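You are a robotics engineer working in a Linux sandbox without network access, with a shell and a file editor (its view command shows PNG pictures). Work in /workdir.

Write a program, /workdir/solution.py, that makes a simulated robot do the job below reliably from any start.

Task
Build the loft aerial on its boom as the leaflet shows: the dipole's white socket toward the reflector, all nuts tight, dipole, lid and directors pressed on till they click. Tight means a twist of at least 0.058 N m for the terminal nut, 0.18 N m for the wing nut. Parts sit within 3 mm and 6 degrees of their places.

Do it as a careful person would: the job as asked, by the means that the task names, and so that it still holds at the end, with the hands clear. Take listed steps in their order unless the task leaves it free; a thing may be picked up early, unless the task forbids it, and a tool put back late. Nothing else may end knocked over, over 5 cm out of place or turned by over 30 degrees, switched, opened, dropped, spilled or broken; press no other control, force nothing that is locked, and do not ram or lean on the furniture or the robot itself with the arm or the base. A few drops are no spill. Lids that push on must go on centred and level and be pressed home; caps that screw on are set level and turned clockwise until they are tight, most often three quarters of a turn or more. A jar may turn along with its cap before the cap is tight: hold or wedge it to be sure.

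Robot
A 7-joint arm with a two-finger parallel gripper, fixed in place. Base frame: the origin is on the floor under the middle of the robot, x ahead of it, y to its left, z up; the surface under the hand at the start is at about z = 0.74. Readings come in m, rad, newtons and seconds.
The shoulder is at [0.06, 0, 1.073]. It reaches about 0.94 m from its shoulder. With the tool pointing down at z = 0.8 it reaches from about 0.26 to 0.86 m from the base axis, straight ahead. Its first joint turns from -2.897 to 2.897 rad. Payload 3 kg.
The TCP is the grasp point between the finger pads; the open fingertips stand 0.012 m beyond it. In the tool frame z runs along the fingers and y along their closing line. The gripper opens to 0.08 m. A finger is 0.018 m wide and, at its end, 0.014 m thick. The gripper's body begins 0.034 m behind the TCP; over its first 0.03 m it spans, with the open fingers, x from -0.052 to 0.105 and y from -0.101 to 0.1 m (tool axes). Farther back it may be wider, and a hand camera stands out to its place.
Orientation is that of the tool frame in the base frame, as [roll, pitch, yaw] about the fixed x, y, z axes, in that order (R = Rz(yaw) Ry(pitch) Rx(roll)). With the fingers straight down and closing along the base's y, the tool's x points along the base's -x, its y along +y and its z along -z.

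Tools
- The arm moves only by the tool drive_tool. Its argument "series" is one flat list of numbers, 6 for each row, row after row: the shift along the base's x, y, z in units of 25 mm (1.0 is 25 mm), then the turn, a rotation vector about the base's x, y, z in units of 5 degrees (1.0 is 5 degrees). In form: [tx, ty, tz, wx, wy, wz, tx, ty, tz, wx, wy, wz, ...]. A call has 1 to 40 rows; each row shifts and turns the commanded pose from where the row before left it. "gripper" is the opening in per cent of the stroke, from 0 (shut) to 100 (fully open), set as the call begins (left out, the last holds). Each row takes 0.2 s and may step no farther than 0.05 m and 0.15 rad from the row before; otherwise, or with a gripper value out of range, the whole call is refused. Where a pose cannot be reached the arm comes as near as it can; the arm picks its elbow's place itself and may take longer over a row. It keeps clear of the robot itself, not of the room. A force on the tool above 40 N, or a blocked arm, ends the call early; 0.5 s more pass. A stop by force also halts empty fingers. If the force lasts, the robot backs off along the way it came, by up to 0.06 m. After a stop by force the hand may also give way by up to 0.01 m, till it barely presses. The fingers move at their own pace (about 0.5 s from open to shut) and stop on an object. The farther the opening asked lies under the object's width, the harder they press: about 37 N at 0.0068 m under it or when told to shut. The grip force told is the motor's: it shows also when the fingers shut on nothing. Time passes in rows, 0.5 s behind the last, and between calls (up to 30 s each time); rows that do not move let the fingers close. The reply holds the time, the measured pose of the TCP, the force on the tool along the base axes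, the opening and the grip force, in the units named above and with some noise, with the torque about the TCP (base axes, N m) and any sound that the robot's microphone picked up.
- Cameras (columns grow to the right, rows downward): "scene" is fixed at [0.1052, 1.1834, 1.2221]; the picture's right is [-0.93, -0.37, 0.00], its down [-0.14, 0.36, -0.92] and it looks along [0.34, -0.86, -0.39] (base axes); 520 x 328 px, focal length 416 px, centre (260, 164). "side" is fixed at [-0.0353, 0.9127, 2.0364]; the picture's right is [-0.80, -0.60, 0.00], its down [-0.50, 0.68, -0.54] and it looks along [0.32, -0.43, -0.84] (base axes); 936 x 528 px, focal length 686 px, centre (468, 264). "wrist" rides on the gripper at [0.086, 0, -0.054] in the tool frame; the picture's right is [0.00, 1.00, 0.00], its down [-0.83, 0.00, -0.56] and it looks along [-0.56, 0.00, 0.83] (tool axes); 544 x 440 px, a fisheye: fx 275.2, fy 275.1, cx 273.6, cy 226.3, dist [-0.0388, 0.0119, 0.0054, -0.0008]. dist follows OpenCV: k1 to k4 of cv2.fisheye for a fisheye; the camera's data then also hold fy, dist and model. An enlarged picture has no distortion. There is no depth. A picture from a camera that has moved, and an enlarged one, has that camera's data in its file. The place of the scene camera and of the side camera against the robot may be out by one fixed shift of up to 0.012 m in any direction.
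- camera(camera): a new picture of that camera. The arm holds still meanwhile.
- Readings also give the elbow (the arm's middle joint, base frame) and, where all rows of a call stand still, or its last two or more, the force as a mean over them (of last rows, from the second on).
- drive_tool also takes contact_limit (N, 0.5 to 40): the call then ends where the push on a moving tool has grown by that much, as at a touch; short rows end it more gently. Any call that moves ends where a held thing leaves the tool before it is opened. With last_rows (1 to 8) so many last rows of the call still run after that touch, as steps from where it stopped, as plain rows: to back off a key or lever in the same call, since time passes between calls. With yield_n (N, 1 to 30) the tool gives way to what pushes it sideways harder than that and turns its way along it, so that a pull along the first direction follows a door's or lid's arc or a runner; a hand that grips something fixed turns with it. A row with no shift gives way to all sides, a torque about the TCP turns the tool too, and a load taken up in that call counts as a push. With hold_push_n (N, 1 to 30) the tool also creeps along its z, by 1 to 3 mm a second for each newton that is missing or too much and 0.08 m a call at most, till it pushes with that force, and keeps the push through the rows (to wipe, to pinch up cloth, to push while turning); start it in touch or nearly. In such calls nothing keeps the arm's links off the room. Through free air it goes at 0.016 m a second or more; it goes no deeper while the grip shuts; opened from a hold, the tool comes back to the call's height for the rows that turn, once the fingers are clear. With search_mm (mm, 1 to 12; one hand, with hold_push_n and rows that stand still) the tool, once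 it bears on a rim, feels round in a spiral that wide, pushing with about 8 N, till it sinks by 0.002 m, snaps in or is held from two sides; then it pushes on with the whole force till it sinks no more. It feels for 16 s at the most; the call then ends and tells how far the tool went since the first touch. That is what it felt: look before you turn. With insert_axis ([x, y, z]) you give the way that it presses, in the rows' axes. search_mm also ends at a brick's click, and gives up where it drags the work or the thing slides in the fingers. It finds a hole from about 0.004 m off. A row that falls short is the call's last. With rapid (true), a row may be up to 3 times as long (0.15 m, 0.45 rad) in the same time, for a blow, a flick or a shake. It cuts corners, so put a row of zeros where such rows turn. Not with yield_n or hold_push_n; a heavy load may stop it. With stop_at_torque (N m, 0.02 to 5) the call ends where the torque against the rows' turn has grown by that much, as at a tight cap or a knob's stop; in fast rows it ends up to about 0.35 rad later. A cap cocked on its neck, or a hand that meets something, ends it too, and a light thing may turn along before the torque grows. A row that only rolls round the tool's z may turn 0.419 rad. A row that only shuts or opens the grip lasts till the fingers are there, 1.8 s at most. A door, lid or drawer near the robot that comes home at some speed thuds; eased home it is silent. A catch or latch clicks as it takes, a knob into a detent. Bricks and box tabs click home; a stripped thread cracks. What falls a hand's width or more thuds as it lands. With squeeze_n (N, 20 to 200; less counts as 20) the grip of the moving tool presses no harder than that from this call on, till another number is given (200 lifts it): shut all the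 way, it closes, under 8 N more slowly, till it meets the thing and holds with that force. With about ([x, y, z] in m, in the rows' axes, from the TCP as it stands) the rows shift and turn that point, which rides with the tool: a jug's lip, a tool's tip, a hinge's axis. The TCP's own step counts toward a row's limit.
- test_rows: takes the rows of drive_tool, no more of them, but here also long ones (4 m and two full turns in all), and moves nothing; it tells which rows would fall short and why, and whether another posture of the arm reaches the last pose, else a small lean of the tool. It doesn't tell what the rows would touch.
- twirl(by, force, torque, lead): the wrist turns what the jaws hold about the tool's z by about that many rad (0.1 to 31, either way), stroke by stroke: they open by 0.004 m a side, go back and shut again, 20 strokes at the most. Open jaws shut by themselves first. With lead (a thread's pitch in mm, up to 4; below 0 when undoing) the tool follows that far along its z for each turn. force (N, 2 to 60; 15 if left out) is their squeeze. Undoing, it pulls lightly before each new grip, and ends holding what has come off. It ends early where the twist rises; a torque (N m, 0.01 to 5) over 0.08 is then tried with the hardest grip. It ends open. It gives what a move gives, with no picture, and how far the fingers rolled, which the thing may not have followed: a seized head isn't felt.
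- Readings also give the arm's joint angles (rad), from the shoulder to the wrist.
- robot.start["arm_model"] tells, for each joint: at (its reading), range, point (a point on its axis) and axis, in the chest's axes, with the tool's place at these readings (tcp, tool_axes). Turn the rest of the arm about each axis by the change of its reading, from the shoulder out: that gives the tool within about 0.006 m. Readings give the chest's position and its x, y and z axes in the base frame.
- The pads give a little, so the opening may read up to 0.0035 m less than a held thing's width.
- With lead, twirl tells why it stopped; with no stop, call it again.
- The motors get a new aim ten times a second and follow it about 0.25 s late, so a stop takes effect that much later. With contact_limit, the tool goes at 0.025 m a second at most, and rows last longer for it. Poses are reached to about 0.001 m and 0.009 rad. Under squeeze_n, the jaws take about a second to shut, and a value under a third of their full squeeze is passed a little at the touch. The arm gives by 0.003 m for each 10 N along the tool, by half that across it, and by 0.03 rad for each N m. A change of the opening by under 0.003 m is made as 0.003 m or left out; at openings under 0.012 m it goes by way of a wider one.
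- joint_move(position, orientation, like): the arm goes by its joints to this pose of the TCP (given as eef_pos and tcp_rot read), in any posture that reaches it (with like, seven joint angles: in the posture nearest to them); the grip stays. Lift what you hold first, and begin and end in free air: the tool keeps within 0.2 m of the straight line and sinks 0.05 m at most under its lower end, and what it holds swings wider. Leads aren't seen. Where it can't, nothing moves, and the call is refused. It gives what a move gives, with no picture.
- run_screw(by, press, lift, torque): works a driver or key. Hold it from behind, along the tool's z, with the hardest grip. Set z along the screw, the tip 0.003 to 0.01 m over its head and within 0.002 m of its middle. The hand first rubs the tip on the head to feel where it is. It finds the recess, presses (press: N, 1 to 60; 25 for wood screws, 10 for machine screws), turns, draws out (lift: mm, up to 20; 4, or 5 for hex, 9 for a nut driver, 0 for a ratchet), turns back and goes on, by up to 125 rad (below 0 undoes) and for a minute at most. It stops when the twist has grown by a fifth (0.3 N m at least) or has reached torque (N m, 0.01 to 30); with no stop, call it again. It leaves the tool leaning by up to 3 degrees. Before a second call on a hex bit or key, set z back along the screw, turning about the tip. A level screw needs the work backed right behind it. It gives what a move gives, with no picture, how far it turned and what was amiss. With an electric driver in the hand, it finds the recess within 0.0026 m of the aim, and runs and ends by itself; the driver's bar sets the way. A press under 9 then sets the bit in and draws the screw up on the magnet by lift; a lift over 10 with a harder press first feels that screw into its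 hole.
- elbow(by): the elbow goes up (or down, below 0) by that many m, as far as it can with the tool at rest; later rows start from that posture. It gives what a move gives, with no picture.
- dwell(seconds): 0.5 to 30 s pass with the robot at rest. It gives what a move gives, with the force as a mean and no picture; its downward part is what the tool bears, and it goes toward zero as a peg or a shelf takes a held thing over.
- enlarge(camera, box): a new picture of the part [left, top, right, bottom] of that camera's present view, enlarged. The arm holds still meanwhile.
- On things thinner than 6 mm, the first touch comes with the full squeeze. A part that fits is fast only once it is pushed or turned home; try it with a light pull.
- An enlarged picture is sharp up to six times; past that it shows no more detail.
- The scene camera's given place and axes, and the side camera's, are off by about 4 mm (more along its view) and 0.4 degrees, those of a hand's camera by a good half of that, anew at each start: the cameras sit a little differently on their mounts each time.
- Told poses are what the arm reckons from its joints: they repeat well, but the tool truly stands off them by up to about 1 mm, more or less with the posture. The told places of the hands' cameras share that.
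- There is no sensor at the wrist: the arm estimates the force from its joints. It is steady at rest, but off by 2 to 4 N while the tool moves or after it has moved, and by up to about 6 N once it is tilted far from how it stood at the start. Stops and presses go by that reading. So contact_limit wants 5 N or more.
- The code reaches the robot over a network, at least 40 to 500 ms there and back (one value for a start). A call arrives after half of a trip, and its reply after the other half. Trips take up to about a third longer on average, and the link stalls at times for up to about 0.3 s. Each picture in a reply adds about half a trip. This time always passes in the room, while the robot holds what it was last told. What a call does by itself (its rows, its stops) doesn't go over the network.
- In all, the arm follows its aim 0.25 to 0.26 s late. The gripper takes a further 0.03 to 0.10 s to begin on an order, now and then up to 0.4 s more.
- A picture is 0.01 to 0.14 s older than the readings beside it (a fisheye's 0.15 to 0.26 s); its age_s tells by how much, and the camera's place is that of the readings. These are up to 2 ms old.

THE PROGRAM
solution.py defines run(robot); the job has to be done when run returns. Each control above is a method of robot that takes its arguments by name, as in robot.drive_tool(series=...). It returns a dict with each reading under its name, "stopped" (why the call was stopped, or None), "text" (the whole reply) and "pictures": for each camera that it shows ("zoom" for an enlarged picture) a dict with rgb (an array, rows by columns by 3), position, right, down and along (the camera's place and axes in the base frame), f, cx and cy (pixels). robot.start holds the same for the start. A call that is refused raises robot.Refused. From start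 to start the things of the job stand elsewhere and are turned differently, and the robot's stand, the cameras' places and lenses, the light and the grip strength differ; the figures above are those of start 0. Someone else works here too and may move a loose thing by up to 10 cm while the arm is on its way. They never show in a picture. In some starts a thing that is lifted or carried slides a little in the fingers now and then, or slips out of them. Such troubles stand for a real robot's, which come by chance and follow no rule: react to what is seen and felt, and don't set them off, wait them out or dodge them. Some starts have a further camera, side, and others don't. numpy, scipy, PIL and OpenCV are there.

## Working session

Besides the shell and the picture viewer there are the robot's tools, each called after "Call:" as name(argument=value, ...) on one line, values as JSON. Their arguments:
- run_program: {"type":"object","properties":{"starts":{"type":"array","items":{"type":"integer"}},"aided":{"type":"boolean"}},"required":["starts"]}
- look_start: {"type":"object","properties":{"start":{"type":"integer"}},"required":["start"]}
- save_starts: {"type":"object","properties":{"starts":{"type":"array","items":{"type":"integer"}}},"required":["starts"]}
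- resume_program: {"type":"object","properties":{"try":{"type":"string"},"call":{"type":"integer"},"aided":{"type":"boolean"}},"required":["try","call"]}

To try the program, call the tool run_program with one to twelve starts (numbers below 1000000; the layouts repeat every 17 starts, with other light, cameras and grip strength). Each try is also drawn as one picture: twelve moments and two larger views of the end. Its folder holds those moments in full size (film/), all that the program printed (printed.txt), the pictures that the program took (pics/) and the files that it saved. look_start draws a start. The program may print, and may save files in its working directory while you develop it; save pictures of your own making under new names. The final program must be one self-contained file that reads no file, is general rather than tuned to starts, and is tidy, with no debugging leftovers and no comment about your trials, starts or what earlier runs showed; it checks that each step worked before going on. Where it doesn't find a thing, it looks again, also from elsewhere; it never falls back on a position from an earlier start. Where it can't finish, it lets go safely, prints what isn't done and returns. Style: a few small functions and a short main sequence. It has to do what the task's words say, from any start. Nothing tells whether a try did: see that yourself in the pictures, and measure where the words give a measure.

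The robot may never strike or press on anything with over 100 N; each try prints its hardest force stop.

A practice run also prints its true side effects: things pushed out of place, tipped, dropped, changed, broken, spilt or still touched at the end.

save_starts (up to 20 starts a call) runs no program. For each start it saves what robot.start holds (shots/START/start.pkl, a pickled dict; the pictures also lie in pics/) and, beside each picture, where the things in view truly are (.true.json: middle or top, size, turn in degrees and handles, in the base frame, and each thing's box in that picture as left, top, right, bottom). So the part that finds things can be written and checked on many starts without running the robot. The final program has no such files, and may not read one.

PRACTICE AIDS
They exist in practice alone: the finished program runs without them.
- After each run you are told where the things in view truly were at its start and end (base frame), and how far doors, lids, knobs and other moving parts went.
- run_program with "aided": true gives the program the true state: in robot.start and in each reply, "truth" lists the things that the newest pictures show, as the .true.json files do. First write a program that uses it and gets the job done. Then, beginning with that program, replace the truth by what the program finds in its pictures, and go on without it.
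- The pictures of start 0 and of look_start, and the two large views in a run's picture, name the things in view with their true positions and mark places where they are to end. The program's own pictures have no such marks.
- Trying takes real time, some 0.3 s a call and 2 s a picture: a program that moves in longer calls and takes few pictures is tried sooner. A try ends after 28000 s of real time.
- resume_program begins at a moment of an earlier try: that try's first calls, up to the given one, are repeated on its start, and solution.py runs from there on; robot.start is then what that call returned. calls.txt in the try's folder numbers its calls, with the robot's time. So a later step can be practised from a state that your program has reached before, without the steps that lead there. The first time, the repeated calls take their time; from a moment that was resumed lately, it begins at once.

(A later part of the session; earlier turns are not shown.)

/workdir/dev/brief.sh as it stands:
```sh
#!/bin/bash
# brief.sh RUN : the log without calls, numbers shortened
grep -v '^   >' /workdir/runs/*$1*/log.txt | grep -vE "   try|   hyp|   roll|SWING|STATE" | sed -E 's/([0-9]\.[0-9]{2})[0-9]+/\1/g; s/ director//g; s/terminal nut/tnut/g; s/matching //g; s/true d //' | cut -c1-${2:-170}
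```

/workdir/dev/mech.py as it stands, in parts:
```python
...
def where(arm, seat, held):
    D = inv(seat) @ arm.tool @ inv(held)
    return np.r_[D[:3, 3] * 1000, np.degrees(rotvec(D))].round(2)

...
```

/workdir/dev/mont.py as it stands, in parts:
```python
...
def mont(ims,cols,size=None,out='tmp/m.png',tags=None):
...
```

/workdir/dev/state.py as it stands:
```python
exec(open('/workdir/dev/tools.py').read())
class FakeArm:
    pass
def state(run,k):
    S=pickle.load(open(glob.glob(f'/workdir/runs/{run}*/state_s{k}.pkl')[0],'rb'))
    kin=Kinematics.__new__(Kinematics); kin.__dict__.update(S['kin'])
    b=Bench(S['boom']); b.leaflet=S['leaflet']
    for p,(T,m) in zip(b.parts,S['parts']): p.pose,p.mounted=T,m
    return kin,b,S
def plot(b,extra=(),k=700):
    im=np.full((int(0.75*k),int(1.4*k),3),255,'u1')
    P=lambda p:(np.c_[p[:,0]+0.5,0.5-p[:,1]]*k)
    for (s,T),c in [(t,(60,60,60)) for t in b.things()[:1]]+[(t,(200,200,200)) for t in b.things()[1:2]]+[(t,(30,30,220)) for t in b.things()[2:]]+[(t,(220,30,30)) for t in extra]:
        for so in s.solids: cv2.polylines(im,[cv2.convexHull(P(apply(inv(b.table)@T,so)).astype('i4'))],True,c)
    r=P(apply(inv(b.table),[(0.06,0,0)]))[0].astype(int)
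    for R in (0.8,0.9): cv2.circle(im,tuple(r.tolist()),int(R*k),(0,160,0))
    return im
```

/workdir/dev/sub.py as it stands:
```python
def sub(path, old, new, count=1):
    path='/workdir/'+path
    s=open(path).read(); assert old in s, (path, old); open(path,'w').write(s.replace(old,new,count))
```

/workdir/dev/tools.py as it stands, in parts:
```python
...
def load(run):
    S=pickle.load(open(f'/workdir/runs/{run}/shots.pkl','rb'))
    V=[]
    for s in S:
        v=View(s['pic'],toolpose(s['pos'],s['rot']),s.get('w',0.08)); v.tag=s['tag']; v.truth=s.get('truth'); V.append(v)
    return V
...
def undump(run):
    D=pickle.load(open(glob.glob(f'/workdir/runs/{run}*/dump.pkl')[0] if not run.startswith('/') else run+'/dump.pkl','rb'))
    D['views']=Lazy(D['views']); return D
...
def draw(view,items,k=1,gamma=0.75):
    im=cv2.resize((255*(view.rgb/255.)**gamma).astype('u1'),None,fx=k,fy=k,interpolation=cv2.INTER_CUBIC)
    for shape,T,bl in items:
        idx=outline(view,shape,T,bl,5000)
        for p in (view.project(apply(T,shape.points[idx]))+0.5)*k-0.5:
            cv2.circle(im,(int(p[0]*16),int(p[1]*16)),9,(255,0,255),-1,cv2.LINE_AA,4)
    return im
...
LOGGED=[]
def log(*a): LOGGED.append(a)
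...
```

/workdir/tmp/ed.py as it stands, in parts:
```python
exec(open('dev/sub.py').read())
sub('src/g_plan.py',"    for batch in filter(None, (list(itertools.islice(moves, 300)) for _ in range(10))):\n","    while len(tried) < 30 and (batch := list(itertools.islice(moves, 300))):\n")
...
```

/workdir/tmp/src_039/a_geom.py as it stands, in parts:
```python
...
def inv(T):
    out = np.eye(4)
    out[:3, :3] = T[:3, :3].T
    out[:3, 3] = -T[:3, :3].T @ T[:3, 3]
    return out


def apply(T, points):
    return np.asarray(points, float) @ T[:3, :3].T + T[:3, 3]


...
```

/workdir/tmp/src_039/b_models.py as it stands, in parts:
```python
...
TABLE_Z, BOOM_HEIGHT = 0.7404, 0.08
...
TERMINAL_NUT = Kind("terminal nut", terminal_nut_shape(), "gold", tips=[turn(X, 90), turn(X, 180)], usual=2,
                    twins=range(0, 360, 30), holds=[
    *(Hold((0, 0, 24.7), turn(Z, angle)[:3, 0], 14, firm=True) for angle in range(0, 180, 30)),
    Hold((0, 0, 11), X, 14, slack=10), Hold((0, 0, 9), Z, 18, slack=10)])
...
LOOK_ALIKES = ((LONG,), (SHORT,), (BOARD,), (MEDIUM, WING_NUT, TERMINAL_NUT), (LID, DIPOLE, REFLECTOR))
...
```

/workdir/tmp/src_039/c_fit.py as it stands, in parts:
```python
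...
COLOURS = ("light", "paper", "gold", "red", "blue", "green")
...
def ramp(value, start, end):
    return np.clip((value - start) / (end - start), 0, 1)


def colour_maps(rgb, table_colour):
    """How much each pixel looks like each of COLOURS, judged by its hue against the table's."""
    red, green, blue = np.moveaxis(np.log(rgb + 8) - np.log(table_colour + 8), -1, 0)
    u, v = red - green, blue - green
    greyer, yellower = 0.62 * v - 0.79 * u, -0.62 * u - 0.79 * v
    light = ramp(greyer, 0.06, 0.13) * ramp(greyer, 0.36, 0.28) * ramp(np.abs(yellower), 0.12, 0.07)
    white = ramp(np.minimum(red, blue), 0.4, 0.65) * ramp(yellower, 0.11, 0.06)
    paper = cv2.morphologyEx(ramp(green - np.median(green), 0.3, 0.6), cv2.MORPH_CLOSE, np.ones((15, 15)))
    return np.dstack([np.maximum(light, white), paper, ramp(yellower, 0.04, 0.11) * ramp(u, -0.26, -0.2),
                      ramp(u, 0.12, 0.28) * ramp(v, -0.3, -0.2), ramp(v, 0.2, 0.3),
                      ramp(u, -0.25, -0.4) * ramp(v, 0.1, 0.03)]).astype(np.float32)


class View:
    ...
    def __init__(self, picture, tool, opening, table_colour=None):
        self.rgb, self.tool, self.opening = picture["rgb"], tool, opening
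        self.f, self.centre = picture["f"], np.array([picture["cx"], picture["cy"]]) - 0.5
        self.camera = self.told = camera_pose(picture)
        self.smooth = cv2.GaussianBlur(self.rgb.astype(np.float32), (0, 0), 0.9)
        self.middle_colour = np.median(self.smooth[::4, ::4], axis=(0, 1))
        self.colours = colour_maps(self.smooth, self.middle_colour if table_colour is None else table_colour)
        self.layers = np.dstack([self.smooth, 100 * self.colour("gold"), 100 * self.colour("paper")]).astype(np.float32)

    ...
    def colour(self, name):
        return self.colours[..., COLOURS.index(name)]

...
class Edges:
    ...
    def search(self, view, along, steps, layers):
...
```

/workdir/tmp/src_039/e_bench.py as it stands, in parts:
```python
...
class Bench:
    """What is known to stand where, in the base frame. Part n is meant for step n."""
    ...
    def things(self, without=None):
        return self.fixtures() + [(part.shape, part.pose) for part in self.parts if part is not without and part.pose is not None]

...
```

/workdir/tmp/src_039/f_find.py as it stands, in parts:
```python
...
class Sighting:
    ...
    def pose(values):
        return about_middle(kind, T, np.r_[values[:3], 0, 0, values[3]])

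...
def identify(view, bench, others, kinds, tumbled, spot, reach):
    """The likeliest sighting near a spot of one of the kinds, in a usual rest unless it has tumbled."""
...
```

View /workdir/tmp/m.png

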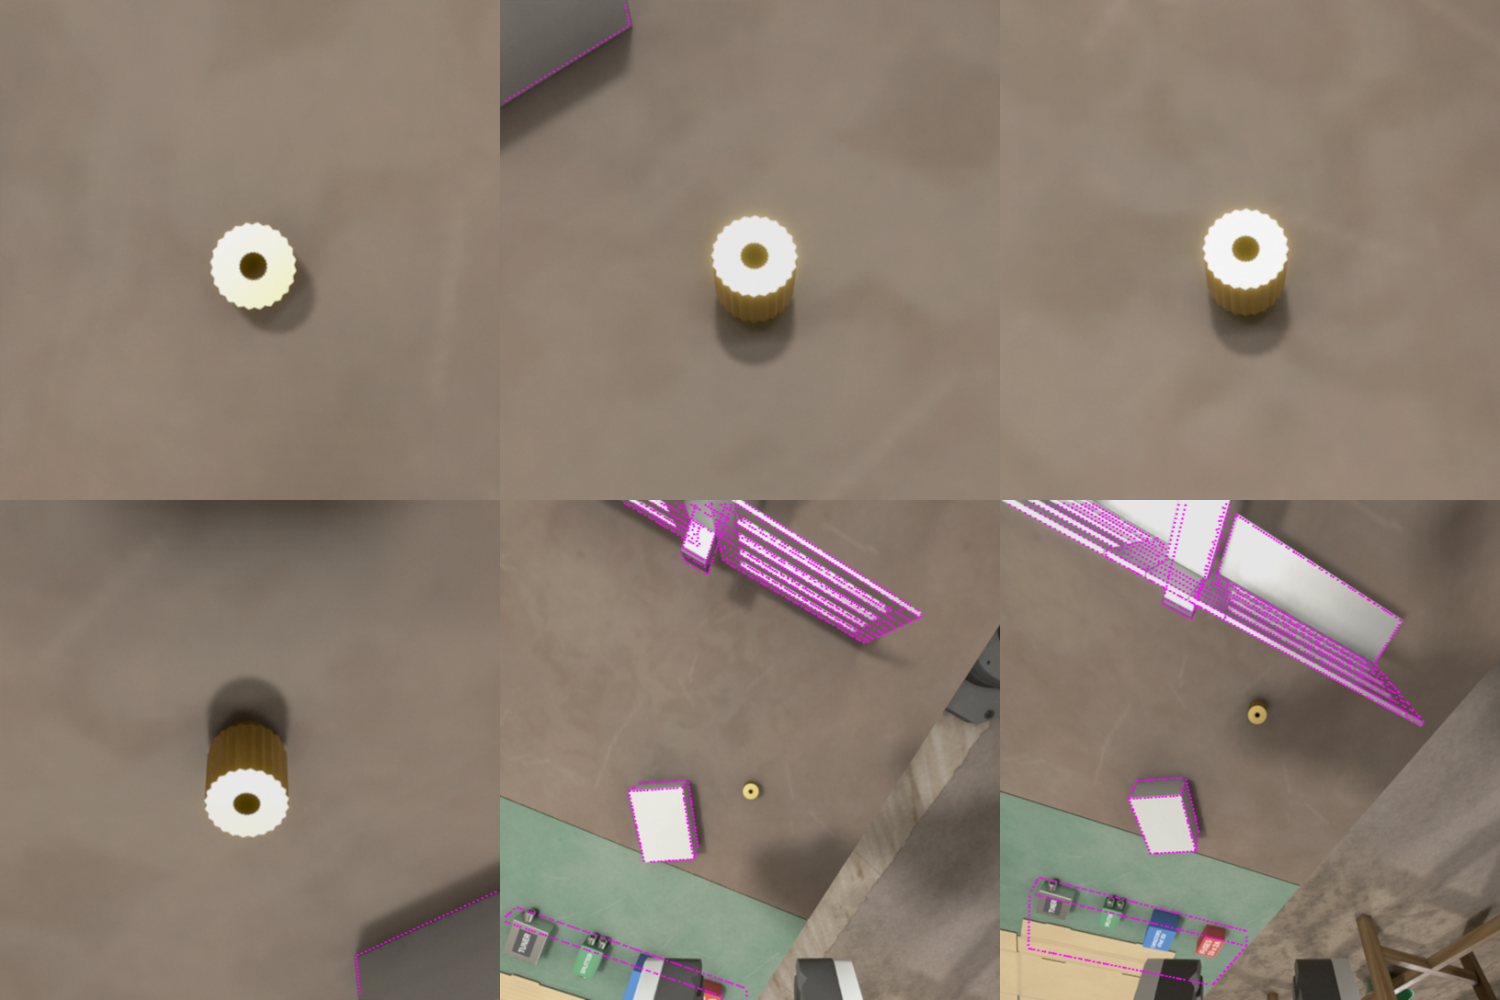

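```bash
cd /workdir; dev/brief.sh 039_start265 200 | grep -v "^survey\|standoff\|   where\|^seat\|^down\|gripped" | awk '/STEP 9/{f=1} f' | head -90; cat runs/039_start265/printed.txt
```

```text
==== STEP 9 yellow t 1747.4
locate 100 yellow as yellow True q 0.81 sight 0.99 edges 0.95 moved 5.15 up 1.0 [[-2.2, -0.3, 0.8] tilt 0 yaw 46.0 vs 45.7]
MOUNT yellow hold 1 margin 0.00 q7 -2.76
in hand 102 yellow 0.85 [0.47, -0.18, -1.32] [0.06, 0.05, 0.07] [[-1.3, -1.6, 0.8] tilt 0 yaw 135.0 vs 135.1] 
==== STEP 10 yellow t 1796.0
locate 104 yellow as yellow True q 0.59 sight 0.99 edges 0.92 moved 1.32 up 0.0 [[-0.3, -0.4, 0.3] tilt 90 yaw -123.0 vs -123.0]
PREP yellow hold 2 twist 0.0 margin 0.00 lean 34.0 -52.0 to [0.67, -0.09] tilt [90.0, 0.0]
locate 106 yellow as yellow True q 0.58 sight 0.99 edges 0.90 moved 0.95 up 1.0 [[-0.4, 0.3, 0.8] tilt 0 yaw 57.0 vs 56.9]
MOUNT yellow hold 1 margin 0.00 q7 0.24
TROUBLE the yellow did not come up with the hand
found yellow 0.62 0.99 0.94 [[-1.6, 0.2, 0.8] tilt 0 yaw 57.0 vs 57.0]
locate 109 yellow as yellow True q 0.59 sight 0.99 edges 0.96 moved 0.78 up 1.0 [[-1.0, 0.6, 0.8] tilt 0 yaw 57.0 vs 56.7]
MOUNT yellow hold 1 margin 0.00 q7 0.24
in hand 111 yellow 0.80 [0.11, 0.53, -1.05] [-0.15, -0.57, 0.22] [[-0.1, 0.8, 1.8] tilt 0 yaw 135.0 vs 134.6] 
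==== STEP 11 blue t 1915.9
locate 113 blue as blue True q 0.75 sight 0.99 edges 0.91 moved 1.26 up 1.0 [[-1.3, -0.9, 0.8] tilt 0 yaw 43.0 vs 43.0]
MOUNT blue hold 0 margin 0.00 q7 0.14
in hand 115 blue 0.79 [0.20, 0.17, -1.46] [-0.01, 0.21, 0.22] [[0.7, 0.9, 0.6] tilt 0 yaw -45.0 vs -45.0] 
==== STEP 12 blue t 1972.0
locate 117 blue as blue True q 0.73 sight 0.99 edges 0.94 moved 2.44 up 0.0 [[-0.9, 0.5, 0.3] tilt 90 yaw 102.0 vs 101.6]
PREP blue hold 4 twist 0.0 margin 0.00 lean -18.0 -18.0 to [0.55, -0.09] tilt [90.0, 90.0]
locate 119 blue as blue True q 0.72 sight 0.99 edges 0.89 moved 3.52 up 0.0 [[-1.0, 0.3, 0.3] tilt 90 yaw 61.0 vs 61.5]
PREP blue hold 2 twist 0.0 margin 0.00 lean 34.0 -52.0 to [0.55, -0.09] tilt [90.0, 0.0]
TROUBLE a move fell short (stopped in row 40: the held thing left the tool)
ROUND 134 blue  False
ROUND 138 blue  False
   space blue 0.59 -11 145.6 20.0 [[25.3, 62.4, 154.0] tilt 90 yaw -40.0 vs 42.5]
   space blue 0.67 -1 158.8 20.0 [[9.8, 100.3, 205.7] tilt 90 yaw -40.0 vs 171.5]
   space blue 0.6 -5 125.1 20.0 [[44.6, 81.2, 163.3] tilt 90 yaw -40.0 vs 132.5]
   space blue 0.73 1 97.6 -0.9 [[115.2, 99.9, 105.5] tilt 90 yaw -40.0 vs 67.5]
   space blue 0.59 -3 136.5 20.0 [[44.3, 83.7, 189.9] tilt 90 yaw -40.0 vs -6.5]
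   space blue 0.7 0 160.7 20.0 [[43.9, 97.6, 173.9] tilt 90 yaw -40.0 vs 165.6]
ROUND 142 blue LEANS [[115.2, 99.9, 105.5] tilt 90 yaw -40.0 vs 67.5]
PREP blue hold rough twist 56.25 margin 0.00 lean 16.0 21.0 to [0.55, 0.12] tilt [46.0, 50.0]
TROUBLE the blue is not where it was
   space blue 0.67 -1 12.6 -4.1 [[-0.3, -28.4, -38.4] tilt 0 yaw -45.0 vs 142.2]
   space blue 0.69 0 10.4 -1.0 [[-5.0, -35.6, -51.9] tilt 0 yaw -45.0 vs 127.6]
   space blue 0.68 -1 8.0 -2.1 [[-8.5, -30.7, -44.5] tilt 0 yaw -45.0 vs -59.3]
   space blue 0.91 2 -3.6 -2.8 [[0.9, -31.5, -33.5] tilt 0 yaw -45.0 vs -55.5]
   space blue 0.59 -3 9.3 -2.4 [[3.0, -31.2, -39.5] tilt 0 yaw -45.0 vs 138.9]
   space blue 0.9 5 1.8 -1.7 [[-4.2, -38.0, -49.1] tilt 0 yaw -45.0 vs 134.9]
   space blue 0.68 -1 -5.5 -6.5 [[8.8, -19.9, -69.2] tilt 0 yaw -45.0 vs -55.8]
ROUND 157 blue LEANS [[-4.2, -38.0, -49.1] tilt 0 yaw -45.0 vs 134.9]
locate 158 blue as blue True q 0.73 sight 0.99 edges 0.86 moved 2.48 up 0.0 [[-0.9, 0.7, 0.3] tilt 90 yaw -40.0 vs -40.6]
PREP blue hold 2 twist 0.0 margin 0.00 lean 34.0 -52.0 to [0.57, 0.10] tilt [90.0, 0.0]
locate 160 blue as blue True q 0.70 sight 0.99 edges 0.93 moved 1.94 up 1.0 [[-1.5, 1.2, 0.8] tilt 0 yaw 119.0 vs 119.2]
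TROUBLE the hand cannot get at the blue
   space blue 0.57 -5 122.6 2.9 [[-197.1, 209.5, 58.5] tilt 0 yaw -45.0 vs -5.8]
   space blue 0.64 -1 152.3 20.0 [[-160.2, 137.5, 133.5] tilt 0 yaw -45.0 vs 28.4]
   space blue 0.56 -5 137.2 13.8 [[-194.0, 181.8, 72.0] tilt 0 yaw -45.0 vs -174.0]
   space blue 0.6 -3 124.4 3.1 [[-225.0, 191.1, 56.9] tilt 0 yaw -45.0 vs -136.1]
   space blue 0.77 2 131.9 7.8 [[-168.3, 149.9, 86.9] tilt 0 yaw -45.0 vs -127.6]
   space blue 0.79 1 131.6 8.4 [[-176.4, 152.7, 90.3] tilt 0 yaw -45.0 vs -126.1]
ROUND 174 blue  False
   space blue 1.0 4 180.4 17.2 [[-23.6, 429.7, 117.9] tilt 0 yaw -45.0 vs -10.3]
ROUND 178 blue  False
   space blue 0.73 1 133.3 -0.1 [[159.4, 214.5, 80.2] tilt 0 yaw -45.0 vs 135.1]
   space blue 0.55 -13 18.5 -0.3 [[178.4, 191.5, -4.2] tilt 0 yaw -45.0 vs 62.6]
   space blue 0.64 -2 -3.3 -6.9 [[179.5, 196.0, -32.2] tilt 0 yaw -45.0 vs -171.1]
   space blue 0.56 -20 101.7 20.0 [[156.3, 140.9, 42.8] tilt 0 yaw -45.0 vs -147.8]
ROUND 182 blue LEANS [[159.4, 214.5, 80.2] tilt 0 yaw -45.0 vs 135.1]
PREP blue hold rough twist 5.0 margin 0.00 lean 0.0 20.0 to [0.43, 0.14] tilt [123.0, 125.0]
TROUBLE the blue is not where it was
   space blue 0.57 -36 70.7 -7.1 [[2.4, 275.5, 115.3] tilt 0 yaw 119.0 vs -161.3]
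   space blue 0.78 4 99.8 1.1 [[29.5, 316.6, 98.9] tilt 0 yaw 119.0 vs -38.6]
   space blue 0.58 -1 59.6 -1.5 [[39.1, 388.2, 38.4] tilt 0 yaw -45.0 vs -124.5]
ROUND 197 blue LEANS [[29.5, 316.6, 98.9] tilt 0 yaw 119.0 vs -38.6]
TROUBLE the hand cannot get at the blue
ROUND 211 blue  False
   space blue 0.56 -5 139.0 20.0 [[-0.0, 327.1, 119.5] tilt 0 yaw -45.0 vs 81.9]
ROUND 215 blue  False
   space blue 0.71 0 94.7 -1.4 [[133.6, 257.1, 32.0] tilt 0 yaw -45.0 vs -0.1]
ROUND 219 blue LEANS [[133.6, 257.1, 32.0] tilt 0 yaw -45.0 vs -0.1]
PREP blue hold rough twist 15.67 margin 0.00 lean 16.0 -4.0 to [0.43, 0.14] tilt [27.0, 12.0]
TROUBLE the blue is not where it was
   space blue 0.56 -5 94.1 -0.2 [[56.6, 449.4, 74.4] tilt 0 yaw -45.0 vs -16.9]
ROUND 234 blue  False
ROUND 238 blue  False
   space blue 1.0 5 80.1 5.2 [[168.7, 204.7, 51.6] tilt 0 yaw -45.0 vs 114.6]
   space blue 0.67 -1 80.6 20.0 [[155.5, 136.9, 59.8] tilt 0 yaw -45.0 vs -18.2]
   space blue 0.83 2 69.8 20.0 [[183.4, 129.3, 51.5] tilt 0 yaw -45.0 vs -149.6]
   space blue 0.86 2 85.5 20.0 [[167.4, 192.8, 58.5] tilt 0 yaw -45.0 vs 100.8]
ROUND 242 blue  False
ROUND 286 blue  False
   space blue 0.7 0 121.7 4.2 [[-36.5, 415.7, 100.9] tilt 0 yaw -45.0 vs -98.4]
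   space blue 0.58 -9 60.6 -2.6 [[-13.4, 379.3, 37.2] tilt 0 yaw -45.0 vs 106.2]
ROUND 290 blue  False
   space blue 0.6 -7 89.5 20.0 [[182.9, 163.8, 40.0] tilt 0 yaw -45.0 vs 70.8]
   space blue 0.91 2 12.6 -1.9 [[200.5, 207.0, -4.2] tilt 0 yaw -45.0 vs 142.8]
   space blue 0.72 1 27.1 -3.2 [[171.0, 189.5, -25.2] tilt 0 yaw -45.0 vs -166.2]
Starting again: the reflector did not come up with the hand.
Starting again: the fingers were stopped short of the wing nut.
Starting again: the fingers were stopped short of the wing nut.
Starting again: there is no clear way for the hand.
Starting again: the red director is not where it was.
Starting again: the yellow director did not come up with the hand.
Starting again: a move fell short (stopped in row 40: the held thing left the tool).
Starting again: the blue director is not where it was.
Starting again: the hand cannot get at the blue director.
Starting again: the blue director is not where it was.
Starting again: the hand cannot get at the blue director.
Starting again: the blue director is not where it was.
Starting again: the hand cannot get at the blue director.
Starting again: the blue director was not found.
Stopped: the blue director could not be mounted. Not mounted: blue director, blue director.
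```

```bash
cd /workdir; grep -n "left the tool" runs/039_start265/log.txt | cut -c1-250; n=$(grep -n "stopped in row 40: the held" runs/039_start265/log.txt | head -1 | cut -d: -f1); sed -n "$((n-14)),$((n+4))p" runs/039_start265/log.txt | cut -c1-260; cat > tmp/a.py <<'EOF'
exec(open('/workdir/dev/state.py').read())
kin,b,S=state('039_start265',12)
print(b.table)
import re
L=open('runs/039_start265/log.txt').read().split('\n')
n=[i for i,l in enumerate(L) if 'stopped in row 40: the held' in l][0]
for l in L[n-8:n+2]:
    m=re.search(r' p (\[.*?\])',l)
    if m: print(apply(inv(b.table),eval(m[1])))
EOF
python3 tmp/a.py; grep -h "left the tool" runs/03[3-9]*/log.txt | grep '^   >' | wc -l
```

```text
273:   > 389.2 drive_tool {'series': 6, 'contact_limit': 12} p [-0.0476, 0.7926, 0.8528] F [0.4, -2.2, -1.3] Tz -0.14 w 0.0 21.3 stopped in row 6: the held thing left the tool; the commanded pose is now the measured one ['stopped in row 6: the held t
968:   > 1863.6 drive_tool {'series': 6, 'contact_limit': 12} p [0.5164, 0.0815, 0.8069] F [2.4, -2.0, -2.2] Tz -0.36 w 0.0 22.0 stopped in row 6: the held thing left the tool; the commanded pose is now the measured one ['stopped in row 6: the held t
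1095:   > 2034.7 drive_tool {'series': 40} p [0.381, 0.1889, 0.8598] F [1.4, -2.2, 0.6] Tz -0.13 w 0.0 21.9 stopped in row 40: the held thing left the tool; the commanded pose is now the measured one ['stopped in row 40: the held thing left the tool;
1096:TROUBLE a move fell short (stopped in row 40: the held thing left the tool)
   > 2007.0 drive_tool {'series': 4, 'gripper': 45.25} p [0.4437, 0.2248, 0.8953] F [1.2, -1.2, -2.9] Tz -0.21 w 0.0357 0.1  
   > 2013.7 drive_tool {'series': 30} p [0.4407, 0.1749, 0.871] F [1.3, 0.2, -1.1] Tz -0.28 w 0.0357 0.0  
   > 2015.2 joint_move {} p [0.4402, 0.1752, 0.8708] F [0.9, -0.1, -3.4] Tz -0.31 w 0.0357 0.0  
   > 2016.1 drive_tool {'series': 2} p [0.4397, 0.1757, 0.8019] F [1.5, -1.4, 0.6] Tz -0.14 w 0.0357 0.1  
standoff 120 0.9548 [0.4494, -0.2535, 0.0] 0.0242 [true d [-0.5, 0.1, 0.3] tilt 90 yaw 61.0 vs 61.5]
   > 2018.4 drive_tool {'series': 2, 'contact_limit': 8} p [0.4336, 0.1632, 0.7671] F [1.3, 1.3, -1.5] Tz -0.04 w 0.0357 0.2  
   > 2019.2 drive_tool {'series': 1, 'contact_limit': 8} p [0.4336, 0.1634, 0.7674] F [1.3, 1.2, -1.5] Tz -0.01 w 0.0357 0.1  
   > 2019.9 drive_tool {'series': 1, 'contact_limit': 8} p [0.4343, 0.162, 0.7674] F [0.2, 0.7, -2.0] Tz 0.04 w 0.0357 0.1  
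   > 2020.7 drive_tool {'series': 1, 'contact_limit': 8} p [0.4338, 0.1635, 0.7673] F [0.6, -0.1, -2.4] Tz -0.07 w 0.0357 0.3  
   > 2021.6 drive_tool {'series': 1, 'contact_limit': 8} p [0.434, 0.1627, 0.767] F [0.3, -0.1, -0.9] Tz -0.27 w 0.0357 0.1  
   > 2023.2 drive_tool {'series': 4, 'gripper': 0.0, 'squeeze_n': 60} p [0.434, 0.1627, 0.767] F [0.4, -0.2, -0.9] Tz -0.31 w 0.0236 28.5  
gripped 23.6 23.8 [0.0988, -0.1183, -0.3101]
   > 2025.4 drive_tool {'series': 6, 'contact_limit': 12} p [0.4341, 0.1624, 0.8023] F [0.4, 0.1, -3.7] Tz -0.26 w 0.0236 28.1  
   > 2026.2 drive_tool {'series': 1} p [0.4342, 0.1625, 0.8022] F [0.4, 0.1, -3.5] Tz -0.26 w 0.0236 27.6  
   > 2034.7 drive_tool {'series': 40} p [0.381, 0.1889, 0.8598] F [1.4, -2.2, 0.6] Tz -0.13 w 0.0 21.9 stopped in row 40: the held thing left the tool; the commanded pose is now the measured one ['stopped in row 40: the held thing left the tool; the commanded 
TROUBLE a move fell short (stopped in row 40: the held thing left the tool)
   > 2036.8 drive_tool {'series': 2, 'contact_limit': 15} p [0.3804, 0.1885, 0.9005] F [1.7, -1.4, -2.7] Tz -0.23 w 0.0 21.9  ['heard: thud']
   > 2040.9 drive_tool {'series': 17} p [0.3678, 0.248, 0.9785] F [-1.2, -0.2, -3.1] Tz -0.18 w 0.0 21.9  
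   > 2042.1 joint_move {} p [0.3679, 0.2479, 0.9785] F [1.4, -0.8, -0.8] Tz -0.08 w 0.0 21.8  
[[ 0.7074  0.7068  0.      0.109 ]
 [-0.7068  0.7074  0.      0.6251]
 [ 0.      0.      1.      0.7404]
 [ 0.      0.      0.      1.    ]]
[ 0.5559 -0.0971  0.027 ]
[ 0.5574 -0.0976  0.027 ]
[ 0.556  -0.0969  0.0269]
[ 0.5567 -0.0973  0.0266]
[ 0.5567 -0.0973  0.0266]
[ 0.557  -0.0975  0.0619]
[ 0.557  -0.0973  0.0618]
[ 0.5007 -0.1163  0.1194]
56
```

```bash
cd /workdir; ls runs/039_start265; cat > tmp/drops.py <<'EOF'
exec(open('/workdir/dev/state.py').read())
import re,os
for d in sorted(glob.glob('runs/03[0-9]_*')):
    if not os.path.exists(d+'/state_s0.pkl'): continue
    L=open(d+'/log.txt').read().split('\n')
    b=Bench(pickle.load(open(d+'/state_s0.pkl','rb'))['boom'])
    g=None;last=''
    for i,l in enumerate(L):
        if l.startswith(('PREP','MOUNT')): last=' '.join(l.split()[:3])
        if l.startswith('gripped'):
            m=re.search(r'> (\S+) .* p (\[.*?\])',L[i-1]); g=(float(m[1]),np.array(eval(m[2])))
        if l.startswith('   >') and 'left the tool' in l:
            m=re.search(r'> (\S+) .* p (\[.*?\])',l); p=np.array(eval(m[2]))
            nxt=next((x for x in L[i:] if x.startswith(('locate','ROUND'))),'')
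            tr=next((x for x in L[i:i+400] if x.startswith('   try') and 'True' in x),'')
            q=re.search(r'(\[.*?\])',tr)
            pb=apply(inv(b.table),p)
            print(d[5:], last, 'dt %.1f'%(float(m[1])-g[0]), 'moved %.3f rise %.3f'%(np.linalg.norm((p-g[1])[:2]),(p-g[1])[2]), 'at',pb.round(2), 'landed', (np.array(eval(q[1]))-pb[:2]).round(2) if q else None, 'thud' if any('thud' in x for x in L[i:i+4]) else '')
EOF
python3 tmp/drops.py
```

```text
calls.txt
dump.pkl
film
film.png
log.txt
pics
printed.txt
solution.py
state_s0.pkl
state_s1.pkl
state_s10.pkl
state_s11.pkl
state_s12.pkl
state_s2.pkl
state_s3.pkl
state_s4.pkl
state_s5.pkl
state_s6.pkl
state_s7.pkl
state_s8.pkl
state_s9.pkl
033_start208 MOUNT wing nut dt 193.0 moved 0.177 rise 0.088 at [ 0.  -0.   0.1] landed None 
033_start208 PREP blue director dt 6.9 moved 0.062 rise 0.051 at [0.46 0.16 0.08] landed [0.07 0.09] 
033_start209 PREP wing nut dt 3.8 moved 0.001 rise 0.136 at [-0.18 -0.14  0.15] landed [ 0.02 -0.05] 
033_start209 PREP terminal nut dt 5.9 moved 0.047 rise 0.044 at [-0.18 -0.18  0.06] landed [-0.02  0.04] 
033_start211 MOUNT matching board dt 6.1 moved 0.057 rise 0.081 at [ 0.25 -0.08  0.1 ] landed [ 0.01 -0.01] 
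033_start211 PREP blue director dt 5.2 moved 0.054 rise 0.051 at [ 0.53 -0.08  0.08] landed [-0.05 -0.05] 
033_start211 PREP blue director dt 8.8 moved 0.015 rise 0.094 at [ 0.58 -0.05  0.12] landed [-0.08  0.09] thud
034_start224 PREP reflector hold dt 4.3 moved 0.006 rise 0.144 at [-0.31  0.14  0.18] landed None 
034_start225 PREP wing nut dt 18.0 moved 0.150 rise 0.067 at [ 0.11 -0.13  0.08] landed [ 0.03 -0.01] 
034_start225 PREP yellow director dt 9.4 moved 0.089 rise 0.025 at [ 0.64 -0.15  0.05] landed [-0.05  0.07] 
034_start225 PREP yellow director dt 20.9 moved 0.155 rise 0.008 at [0.58 0.08 0.03] landed [-0.01  0.01] 
034_start225 PREP yellow director dt 16.0 moved 0.042 rise 0.059 at [ 0.6  -0.05  0.09] landed [-0.01  0.07] 
034_start225 MOUNT yellow director dt 6.7 moved 0.184 rise 0.104 at [0.41 0.05 0.13] landed [0.05 0.1 ] thud
034_start225 MOUNT yellow director dt 5.6 moved 0.112 rise 0.103 at [0.48 0.08 0.13] landed [0.02 0.  ] thud
034_start226 PREP wing nut dt 4.6 moved 0.049 rise 0.065 at [ 0.06 -0.13  0.08] landed [-0.02  0.  ] 
034_start226 PREP matching board dt 12.3 moved 0.563 rise 0.011 at [0.71 0.03 0.03] landed [-0. -0.] 
034_start226 MOUNT yellow director dt 4.7 moved 0.075 rise 0.098 at [ 0.56 -0.12  0.13] landed None thud
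034_start230 PREP blue director dt 16.5 moved 0.041 rise 0.102 at [ 0.49 -0.12  0.13] landed [-0.02  0.12] 
034_start230 PREP blue director dt 5.0 moved 0.088 rise 0.089 at [ 0.62 -0.09  0.12] landed [-0.05  0.08] 
034_start231 PREP dipole hold dt 4.0 moved 0.022 rise 0.114 at [-0.13 -0.07  0.13] landed [0.03 0.02] 
034_start232 PREP wing nut dt 7.0 moved 0.087 rise 0.144 at [-0.19  0.03  0.16] landed [-0.07 -0.11] 
034_start232 MOUNT terminal nut dt 4.8 moved 0.038 rise 0.161 at [-0.16 -0.07  0.18] landed [-0.02 -0.01] thud
034_start233 MOUNT wing nut dt 209.9 moved 0.280 rise 0.088 at [-0.   0.   0.1] landed [0.64 0.22] 
035_start235 PREP wing nut dt 15.7 moved 0.341 rise 0.126 at [ 0.54 -0.01  0.14] landed [0.01 0.02] thud
036_start235 MOUNT dipole hold dt 2.7 moved 0.001 rise 0.036 at [-0.18 -0.09  0.06] landed [-0.03  0.01] 
036_start239 PREP reflector hold dt 2.5 moved 0.001 rise 0.035 at [-0.17  0.1   0.11] landed [-0.01 -0.  ] 
036_start239 MOUNT wing nut dt 197.8 moved 0.205 rise 0.085 at [-0.  -0.   0.1] landed [ 0.69 -0.1 ] 
037_start242 PREP terminal nut dt 3.5 moved 0.012 rise 0.144 at [ 0.17 -0.03  0.16] landed [-0.01  0.07] 
037_start242 MOUNT lid hold dt 5.7 moved 0.105 rise 0.157 at [0.37 0.12 0.18] landed [ 0.03 -0.05] thud
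037_start245 MOUNT wing nut dt 195.3 moved 0.210 rise 0.085 at [-0.   0.   0.1] landed [-0.18  0.1 ] 
037_start246 MOUNT red director dt 8.9 moved 0.495 rise 0.144 at [ 0.14 -0.    0.18] landed [0.05 0.12] 
037_start246 MOUNT yellow director dt 6.4 moved 0.326 rise 0.105 at [0.25 0.   0.13] landed [0.03 0.05] 
037_start247 PREP terminal nut dt 1.9 moved 0.000 rise 0.019 at [ 0.39 -0.18  0.04] landed [ 0.   -0.01] 
037_start247 PREP terminal nut dt 11.6 moved 0.429 rise 0.018 at [0.73 0.09 0.04] landed [ 0.01 -0.  ] 
037_start247 MOUNT wing nut dt 203.6 moved 0.244 rise 0.086 at [-0.  -0.   0.1] landed [0.65 0.07] 
037_start247 MOUNT terminal nut dt 8.7 moved 0.414 rise 0.157 at [0.33 0.13 0.18] landed [0.03 0.01] thud
037_start249 MOUNT wing nut dt 206.9 moved 0.184 rise 0.086 at [-0.   0.   0.1] landed [-0.26  0.11] 
037_start251 PREP red director dt 6.6 moved 0.319 rise 0.156 at [-0.04 -0.15  0.17] landed [0.06 0.09] 
037_start252 MOUNT matching board dt 4.6 moved 0.084 rise 0.034 at [ 0.26 -0.1   0.05] landed [0. 0.] 
039_start258 MOUNT blue director dt 5.4 moved 0.149 rise 0.101 at [ 0.41 -0.01  0.14] landed [ 0.02 -0.02] 
039_start258 MOUNT blue director dt 6.4 moved 0.073 rise 0.106 at [0.49 0.05 0.13] landed [0.01 0.01] thud
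039_start259 MOUNT wing nut dt 191.5 moved 0.477 rise 0.086 at [-0.   0.   0.1] landed [0.45 0.15] 
039_start259 PREP terminal nut dt 4.4 moved 0.001 rise 0.126 at [0.49 0.13 0.14] landed [-0.04  0.02] 
039_start259 MOUNT lid hold dt 7.0 moved 0.205 rise 0.157 at [0.25 0.09 0.18] landed [ 0.01 -0.03] thud
039_start259 MOUNT red director dt 6.9 moved 0.431 rise 0.146 at [0.24 0.01 0.18] landed [0.04 0.06] 
039_start265 MOUNT reflector hold dt 2.1 moved 0.000 rise 0.035 at [-0.23  0.01  0.11] landed [-0.01  0.01] 
039_start265 MOUNT yellow director dt 1.9 moved 0.001 rise 0.031 at [ 0.67 -0.1   0.07] landed [ 0. -0.] 
039_start265 PREP blue director dt 11.5 moved 0.059 rise 0.093 at [ 0.5  -0.12  0.12] landed None thud
039_start266 MOUNT wing nut dt 212.4 moved 0.188 rise 0.086 at [ 0.  -0.   0.1] landed [ 0.56 -0.05] 
039_start267 MOUNT wing nut dt 186.6 moved 0.244 rise 0.086 at [-0.  -0.   0.1] landed None 
039_start271 MOUNT terminal nut dt 6.0 moved 0.298 rise 0.156 at [0.4  0.2  0.18] landed [ 0.12 -0.04] thud
039_start271 MOUNT blue director dt 1.7 moved 0.001 rise 0.026 at [-0.14 -0.11  0.06] landed [-0.   -0.03] 
039_start271 PREP blue director dt 4.6 moved 0.095 rise 0.117 at [0.43 0.17 0.13] landed [-0.02 -0.06] 
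039_start272 MOUNT matching board dt 5.1 moved 0.032 rise 0.064 at [0.49 0.1  0.08] landed [ 0.01 -0.  ] 
039_start272 MOUNT red director dt 6.2 moved 0.212 rise 0.145 at [0.21 0.02 0.18] landed [0.02 0.05] 
039_start272 PREP yellow director dt 8.8 moved 0.108 rise 0.091 at [0.59 0.01 0.12] landed [ 0.02 -0.14] 
```

```bash
cd /workdir; cat > tmp/e.py <<'EOF'
exec(open('dev/sub.py').read())
sub('src/c_fit.py','''def colour_maps(rgb, table_colour):
    """How much each pixel looks like each of COLOURS, judged by its hue against the table's."""
''','''def glare(white, gold, size):
    """The white patches that touch brass and are no more than size pixels across: there it mirrors a lamp."""
    count, labels, stats, _ = cv2.connectedComponentsWithStats(np.uint8(white > 0.2))
    touches = np.bincount(labels[cv2.dilate(gold, np.ones((3, 3))) > 0.5], minlength=count) > 3
    return white * (touches & (stats[:, 2:4].max(1) < size))[labels]


def colour_maps(rgb, table_colour, glare_size):
    """How much each pixel looks like each of COLOURS, judged by its hue against the table's."""
''')
sub('src/c_fit.py','''    return np.dstack([np.maximum(light, white), paper, ramp(yellower, 0.04, 0.11) * ramp(u, -0.26, -0.2),
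''','''    gold = ramp(yellower, 0.04, 0.11) * ramp(u, -0.26, -0.2)
    return np.dstack([np.maximum(light, white), paper, np.minimum(1, gold + glare(white, gold, glare_size)),
''')
sub('src/c_fit.py','''        self.colours = colour_maps(self.smooth, self.middle_colour if table_colour is None else table_colour)
''','''        self.colours = colour_maps(self.smooth, self.middle_colour if table_colour is None else table_colour,
                                   4 + 0.026 * self.f / (self.eye[2] - TABLE_Z))
''')
EOF
python3 tmp/e.py; cat > tmp/a.py <<'EOF'
exec(open('/workdir/dev/state.py').read())
D=undump('039_start260'); V=D['views']
kin,b,S=state('039_start260',5)
ims=[]
part=b.parts[5]
for i,xy in ((82,(-.185,-.095)),(86,(-.185,-.095)),(95,(-.115,-.071)),(103,(-.185,-.09))):
    v=V[i]
    spot=apply(b.table,(*xy,0.009))
    for tum in ([],[TERMINAL_NUT]):
        f=identify(v,b,b.things(part),LOOK_ALIKES[3],tum,spot,0.02)
        print(i,f.kind.name,f.sure,f.quality,f.edges,f.pose[2,2],apply(inv(b.table),f.pose[:3,3]),LOGGED[-1])
    ims+= [draw(v,[(f.kind.shape,f.pose,[])]), np.uint8(np.dstack([v.colour('gold')*255]*3))]
mont(ims,4,350)
EOF
python3 tmp/a.py
```

```text
82 terminal nut True 0.902375 1.0 1.0 [-0.1841 -0.095   0.    ] ('   hyp', [('ter', 0, 0, 1.5, 0.9, 1.0, 0.7), ('ter', 90, 0, 1.2, 0.46, 0.46, -0.1), ('ter', 90, 0, 1.2, 0.46, 0.5, 0.0)])
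82 terminal nut True 0.902375 1.0 1.0 [-0.1841 -0.095   0.    ] ('   hyp', [('ter', 0, 0, 1.5, 0.9, 1.0, 0.7), ('ter', 90, 0, 1.2, 0.46, 0.46, -0.1), ('ter', 90, 0, 1.2, 0.46, 0.5, 0.0), ('ter', 180, 0, 1.4, 0.88, 0.46, -0.1)])
86 terminal nut True 0.8035293 0.6451612903225806 2.2204460492503128e-16 [-0.1846 -0.1035  0.0071] ('   hyp', [('ter', 90, 0, 2.4, 0.8, 0.65, 0.4), ('ter', 90, 0, 2.3, 0.77, 0.52, 0.1)])
86 terminal nut True 0.8035293 0.6451612903225806 2.2204460492503128e-16 [-0.1846 -0.1035  0.0071] ('   hyp', [('ter', 90, 0, 2.4, 0.8, 0.65, 0.4), ('ter', 90, 0, 2.3, 0.77, 0.52, 0.1)])
95 terminal nut True 0.78548884 0.6333333333333333 2.220446049250313e-16 [-0.1136 -0.0793  0.0071] ('   hyp', [('ter', 90, 0, 2.4, 0.79, 0.63, 0.4), ('ter', 90, 0, 2.3, 0.76, 0.55, 0.1)])
95 terminal nut True 0.78548884 0.6333333333333333 2.220446049250313e-16 [-0.1136 -0.0793  0.0071] ('   hyp', [('ter', 90, 0, 2.4, 0.79, 0.63, 0.4), ('ter', 90, 0, 2.3, 0.76, 0.55, 0.1)])
103 terminal nut True 0.8391749 0.8015873015873016 2.220446049250313e-16 [-0.1848 -0.102   0.0071] ('   hyp', [('ter', 0, 0, 2.2, 0.87, 0.9, 1.0), ('ter', 90, 0, 2.9, 0.84, 0.8, 1.1), ('ter', 90, 0, 2.7, 0.8, 0.64, 0.5)])
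103 terminal nut True 0.8391749 0.8015873015873016 2.220446049250313e-16 [-0.1848 -0.102   0.0071] ('   hyp', [('ter', 0, 0, 2.2, 0.87, 0.9, 1.0), ('ter', 90, 0, 2.9, 0.84, 0.8, 1.1), ('ter', 90, 0, 2.7, 0.8, 0.64, 0.5), ('ter', 180, 0, 2.1, 0.88, 0.6, 0.3)])
```

View /workdir/tmp/m.png

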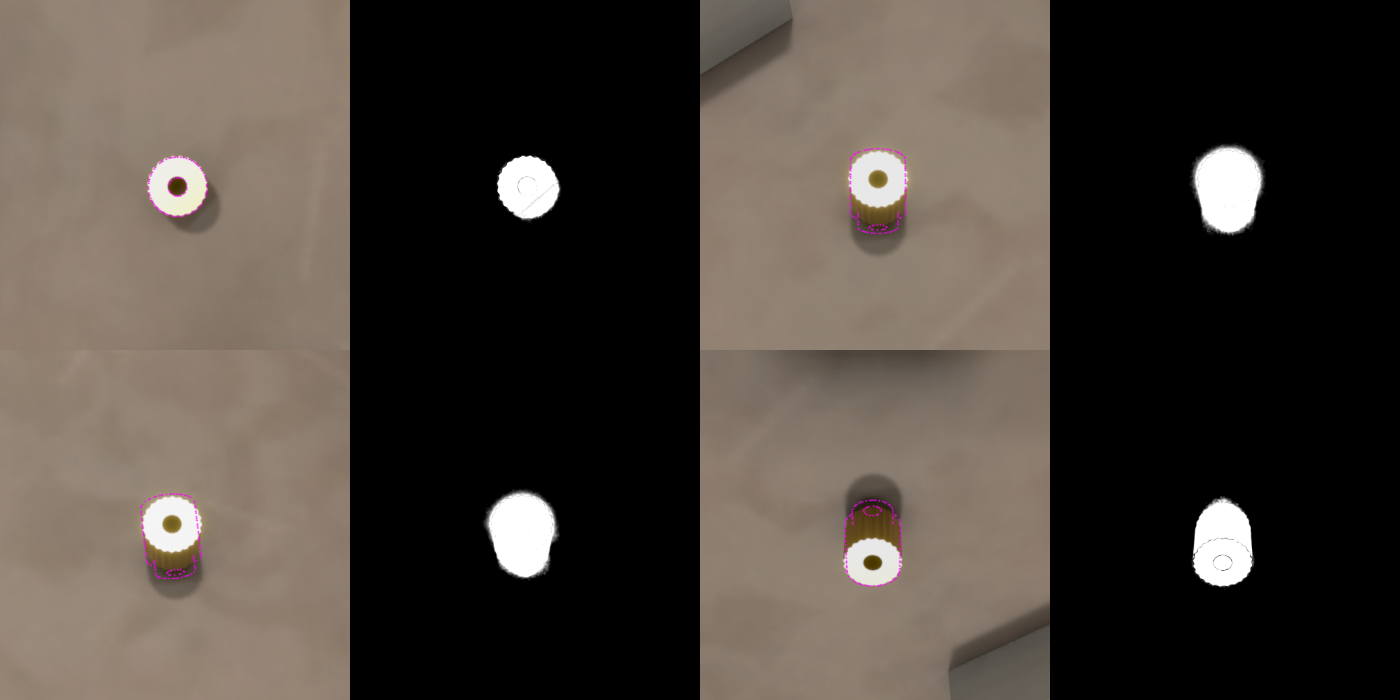

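```bash
cd /workdir; cat > tmp/a.py <<'EOF'
exec(open('/workdir/dev/state.py').read())
D=undump('039_start260'); V=D['views']
tc=V.raw[86]['tc']
for i,row in ((86,278),(86,325),(95,270),(82,290),(103,330),(103,280)):
    v=V[i]
    red, green, blue = np.moveaxis(np.log(v.smooth + 8) - np.log(tc + 8), -1, 0)
    u,w=red-green,blue-green; y=-0.62*u-0.79*w
    print(i,row,(y[row,205:290:3]*100).round().astype(int).tolist())
    print('   ',(np.minimum(red,blue)[row,205:290:3]*100).round().astype(int).tolist())
EOF
python3 tmp/a.py
```

```text
86 278 [3, 2, 3, 4, 4, 5, 6, 10, 7, -2, -2, -3, -2, -2, -2, -3, -2, -3, -2, 14, 63, 68, 69, 70, 69, 68, 66, 64, 49]
    [23, 21, 21, 21, 22, 21, 21, 22, 54, 86, 87, 87, 87, 87, 87, 87, 87, 87, 87, 43, -72, -91, -100, -105, -104, -101, -93, -81, -43]
86 325 [0, 0, 0, 1, 1, 1, 2, 2, 3, 4, 7, 18, 30, 31, 42, 37, 40, 52, 48, 46, 52, 55, 53, 44, 44, 52, 54, 52, 48]
    [20, 19, 18, 17, 15, 14, 12, 10, 8, 3, -19, -50, -68, -67, -86, -72, -76, -94, -79, -71, -80, -82, -73, -56, -57, -72, -78, -76, -72]
95 270 [4, 5, 6, 8, 11, 5, -2, -3, -2, -3, -2, -3, -2, -3, -2, -1, 22, 71, 76, 75, 77, 76, 76, 73, 75, 38, 0, -2, -2]
    [25, 25, 25, 26, 28, 68, 94, 94, 94, 94, 94, 94, 94, 94, 94, 92, 23, -83, -102, -108, -112, -114, -112, -102, -96, -20, 87, 94, 94]
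82 290 [1, 1, 0, 0, 0, 1, 2, 3, 4, 1, 1, 1, 1, 1, 1, 1, 2, 2, 2, 41, 105, 98, 92, 90, 86, 68, 60, 62, 22]
    [22, 21, 22, 21, 20, 20, 20, 18, 36, 87, 91, 91, 91, 91, 91, 91, 91, 91, 81, -85, -214, -219, -219, -219, -210, -180, -158, -151, -11]
103 330 [1, 2, 2, 2, 3, 5, 4, 0, -1, -1, 0, 0, -1, -1, -1, -1, 3, 81, 120, 111, 106, 106, 108, 112, 120, 77, 3, -1, -1]
    [26, 27, 27, 28, 28, 28, 49, 86, 87, 87, 87, 87, 87, 87, 87, 87, 59, -151, -219, -219, -218, -218, -219, -219, -219, -146, 59, 87, 87]
103 280 [1, 1, 1, 1, 1, 1, 2, 17, 38, 42, 41, 33, 45, 49, 40, 51, 56, 46, 45, 50, 51, 55, 55, 48, 49, 55, 55, 42, 47]
    [15, 14, 12, 12, 12, 11, 9, -58, -108, -115, -114, -102, -119, -126, -110, -129, -136, -114, -109, -118, -121, -134, -133, -116, -118, -137, -138, -107, -121]
```

```bash
cd /workdir; python3 - <<'EOF'
exec(open('dev/sub.py').read())
sub('src/c_fit.py','''def glare(white, gold, size):
    """The white patches that touch brass and are no more than size pixels across: there it mirrors a lamp."""
    count, labels, stats, _ = cv2.connectedComponentsWithStats(np.uint8(white > 0.2))
    touches = np.bincount(labels[cv2.dilate(gold, np.ones((3, 3))) > 0.5], minlength=count) > 3
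    return white * (touches & (stats[:, 2:4].max(1) < size))[labels]
''','''def near_glare(white, gold, size):
    """Where brass mirrors a lamp: the white patches on it, up to size pixels across, with their yellow halos."""
    count, labels, stats, _ = cv2.connectedComponentsWithStats(np.uint8(white > 0.5))
    touches = np.bincount(labels[cv2.dilate(gold, np.ones((5, 5))) > 0.5], minlength=count) > 3
    glare = np.uint8(touches & (stats[:, 2:4].max(1) < size) & (stats[:, 4] > size ** 2 / 40))[labels]
    return cv2.dilate(glare, np.ones((int(size / 8) * 2 + 1,) * 2)) > 0
''')
sub('src/c_fit.py','''    white = ramp(np.minimum(red, blue), 0.4, 0.65) * ramp(yellower, 0.11, 0.06)
''','''    bright = ramp(np.minimum(red, blue), 0.4, 0.65)
    white = bright * ramp(yellower, 0.11, 0.06)
''')
sub('src/c_fit.py','''    return np.dstack([np.maximum(light, white), paper, np.minimum(1, gold + glare(white, gold, glare_size)),
                      ramp(u, 0.12, 0.28) * ramp(v, -0.3, -0.2), ramp(v, 0.2, 0.3),
                      ramp(u, -0.25, -0.4) * ramp(v, 0.1, 0.03)]).astype(np.float32)
''','''    gold = np.where(near_glare(white, gold, glare_size), np.maximum(bright, gold * ramp(yellower, 0.13, 0.2)), gold)
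    return np.dstack([np.maximum(light, white), paper, gold, ramp(u, 0.12, 0.28) * ramp(v, -0.3, -0.2),
                      ramp(v, 0.2, 0.3), ramp(u, -0.25, -0.4) * ramp(v, 0.1, 0.03)]).astype(np.float32)
''')
EOF
cat > tmp/a.py <<'EOF'
exec(open('/workdir/dev/state.py').read())
D=undump('039_start260'); V=D['views']
kin,b,S=state('039_start260',5)
ims=[]
part=b.parts[5]
for i,xy in ((82,(-.185,-.095)),(86,(-.185,-.095)),(95,(-.115,-.071)),(103,(-.185,-.09))):
    v=V[i]
    spot=apply(b.table,(*xy,0.009))
    for tum in ([TERMINAL_NUT],):
        f=identify(v,b,b.things(part),LOOK_ALIKES[3],tum,spot,0.02)
        print(i,f.kind.name,f.sure,f.quality,f.edges,f.pose[2,2],apply(inv(b.table),f.pose[:3,3]),LOGGED[-1])
    ims+= [draw(v,[(f.kind.shape,f.pose,[])]), np.uint8(np.dstack([v.colour('gold')*255]*3))]
mont(ims,4,350)
EOF
python3 tmp/a.py
```

```text
82 terminal nut True 0.86989903 0.9782608695652174 1.0000000000000002 [-0.1841 -0.0948  0.    ] ('   hyp', [('ter', 0, 0, 1.4, 0.87, 0.98, 0.6), ('ter', 180, 0, 1.4, 0.91, 0.65, 0.3)])
86 terminal nut True 0.83096707 0.8446601941747572 1.0000000000000002 [-0.1838 -0.0948  0.    ] ('   hyp', [('ter', 0, 0, 1.7, 0.83, 0.84, 0.6), ('ter', 90, 0, 2.2, 0.74, 0.64, 0.4), ('ter', 90, 0, 2.2, 0.73, 0.54, 0.1), ('ter', 180, 0, 1.6, 0.82, 0.58, 0.2)])
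95 terminal nut True 0.8387469 0.8380952380952381 1.0000000000000002 [-0.1137 -0.0706  0.    ] ('   hyp', [('ter', 0, 0, 1.7, 0.84, 0.84, 0.6), ('ter', 90, 0, 2.2, 0.72, 0.64, 0.4), ('ter', 90, 0, 2.1, 0.72, 0.57, 0.2), ('ter', 180, 0, 1.6, 0.83, 0.6, 0.2)])
103 terminal nut True 0.80779916 0.824 2.2204460492503136e-16 [-0.185  -0.102   0.0071] ('   hyp', [('ter', 0, 0, 2.1, 0.86, 0.88, 0.9), ('ter', 90, 0, 2.8, 0.81, 0.82, 1.2), ('ter', 90, 0, 2.6, 0.77, 0.65, 0.5), ('ter', 180, 0, 2.0, 0.86, 0.62, 0.3)])
```

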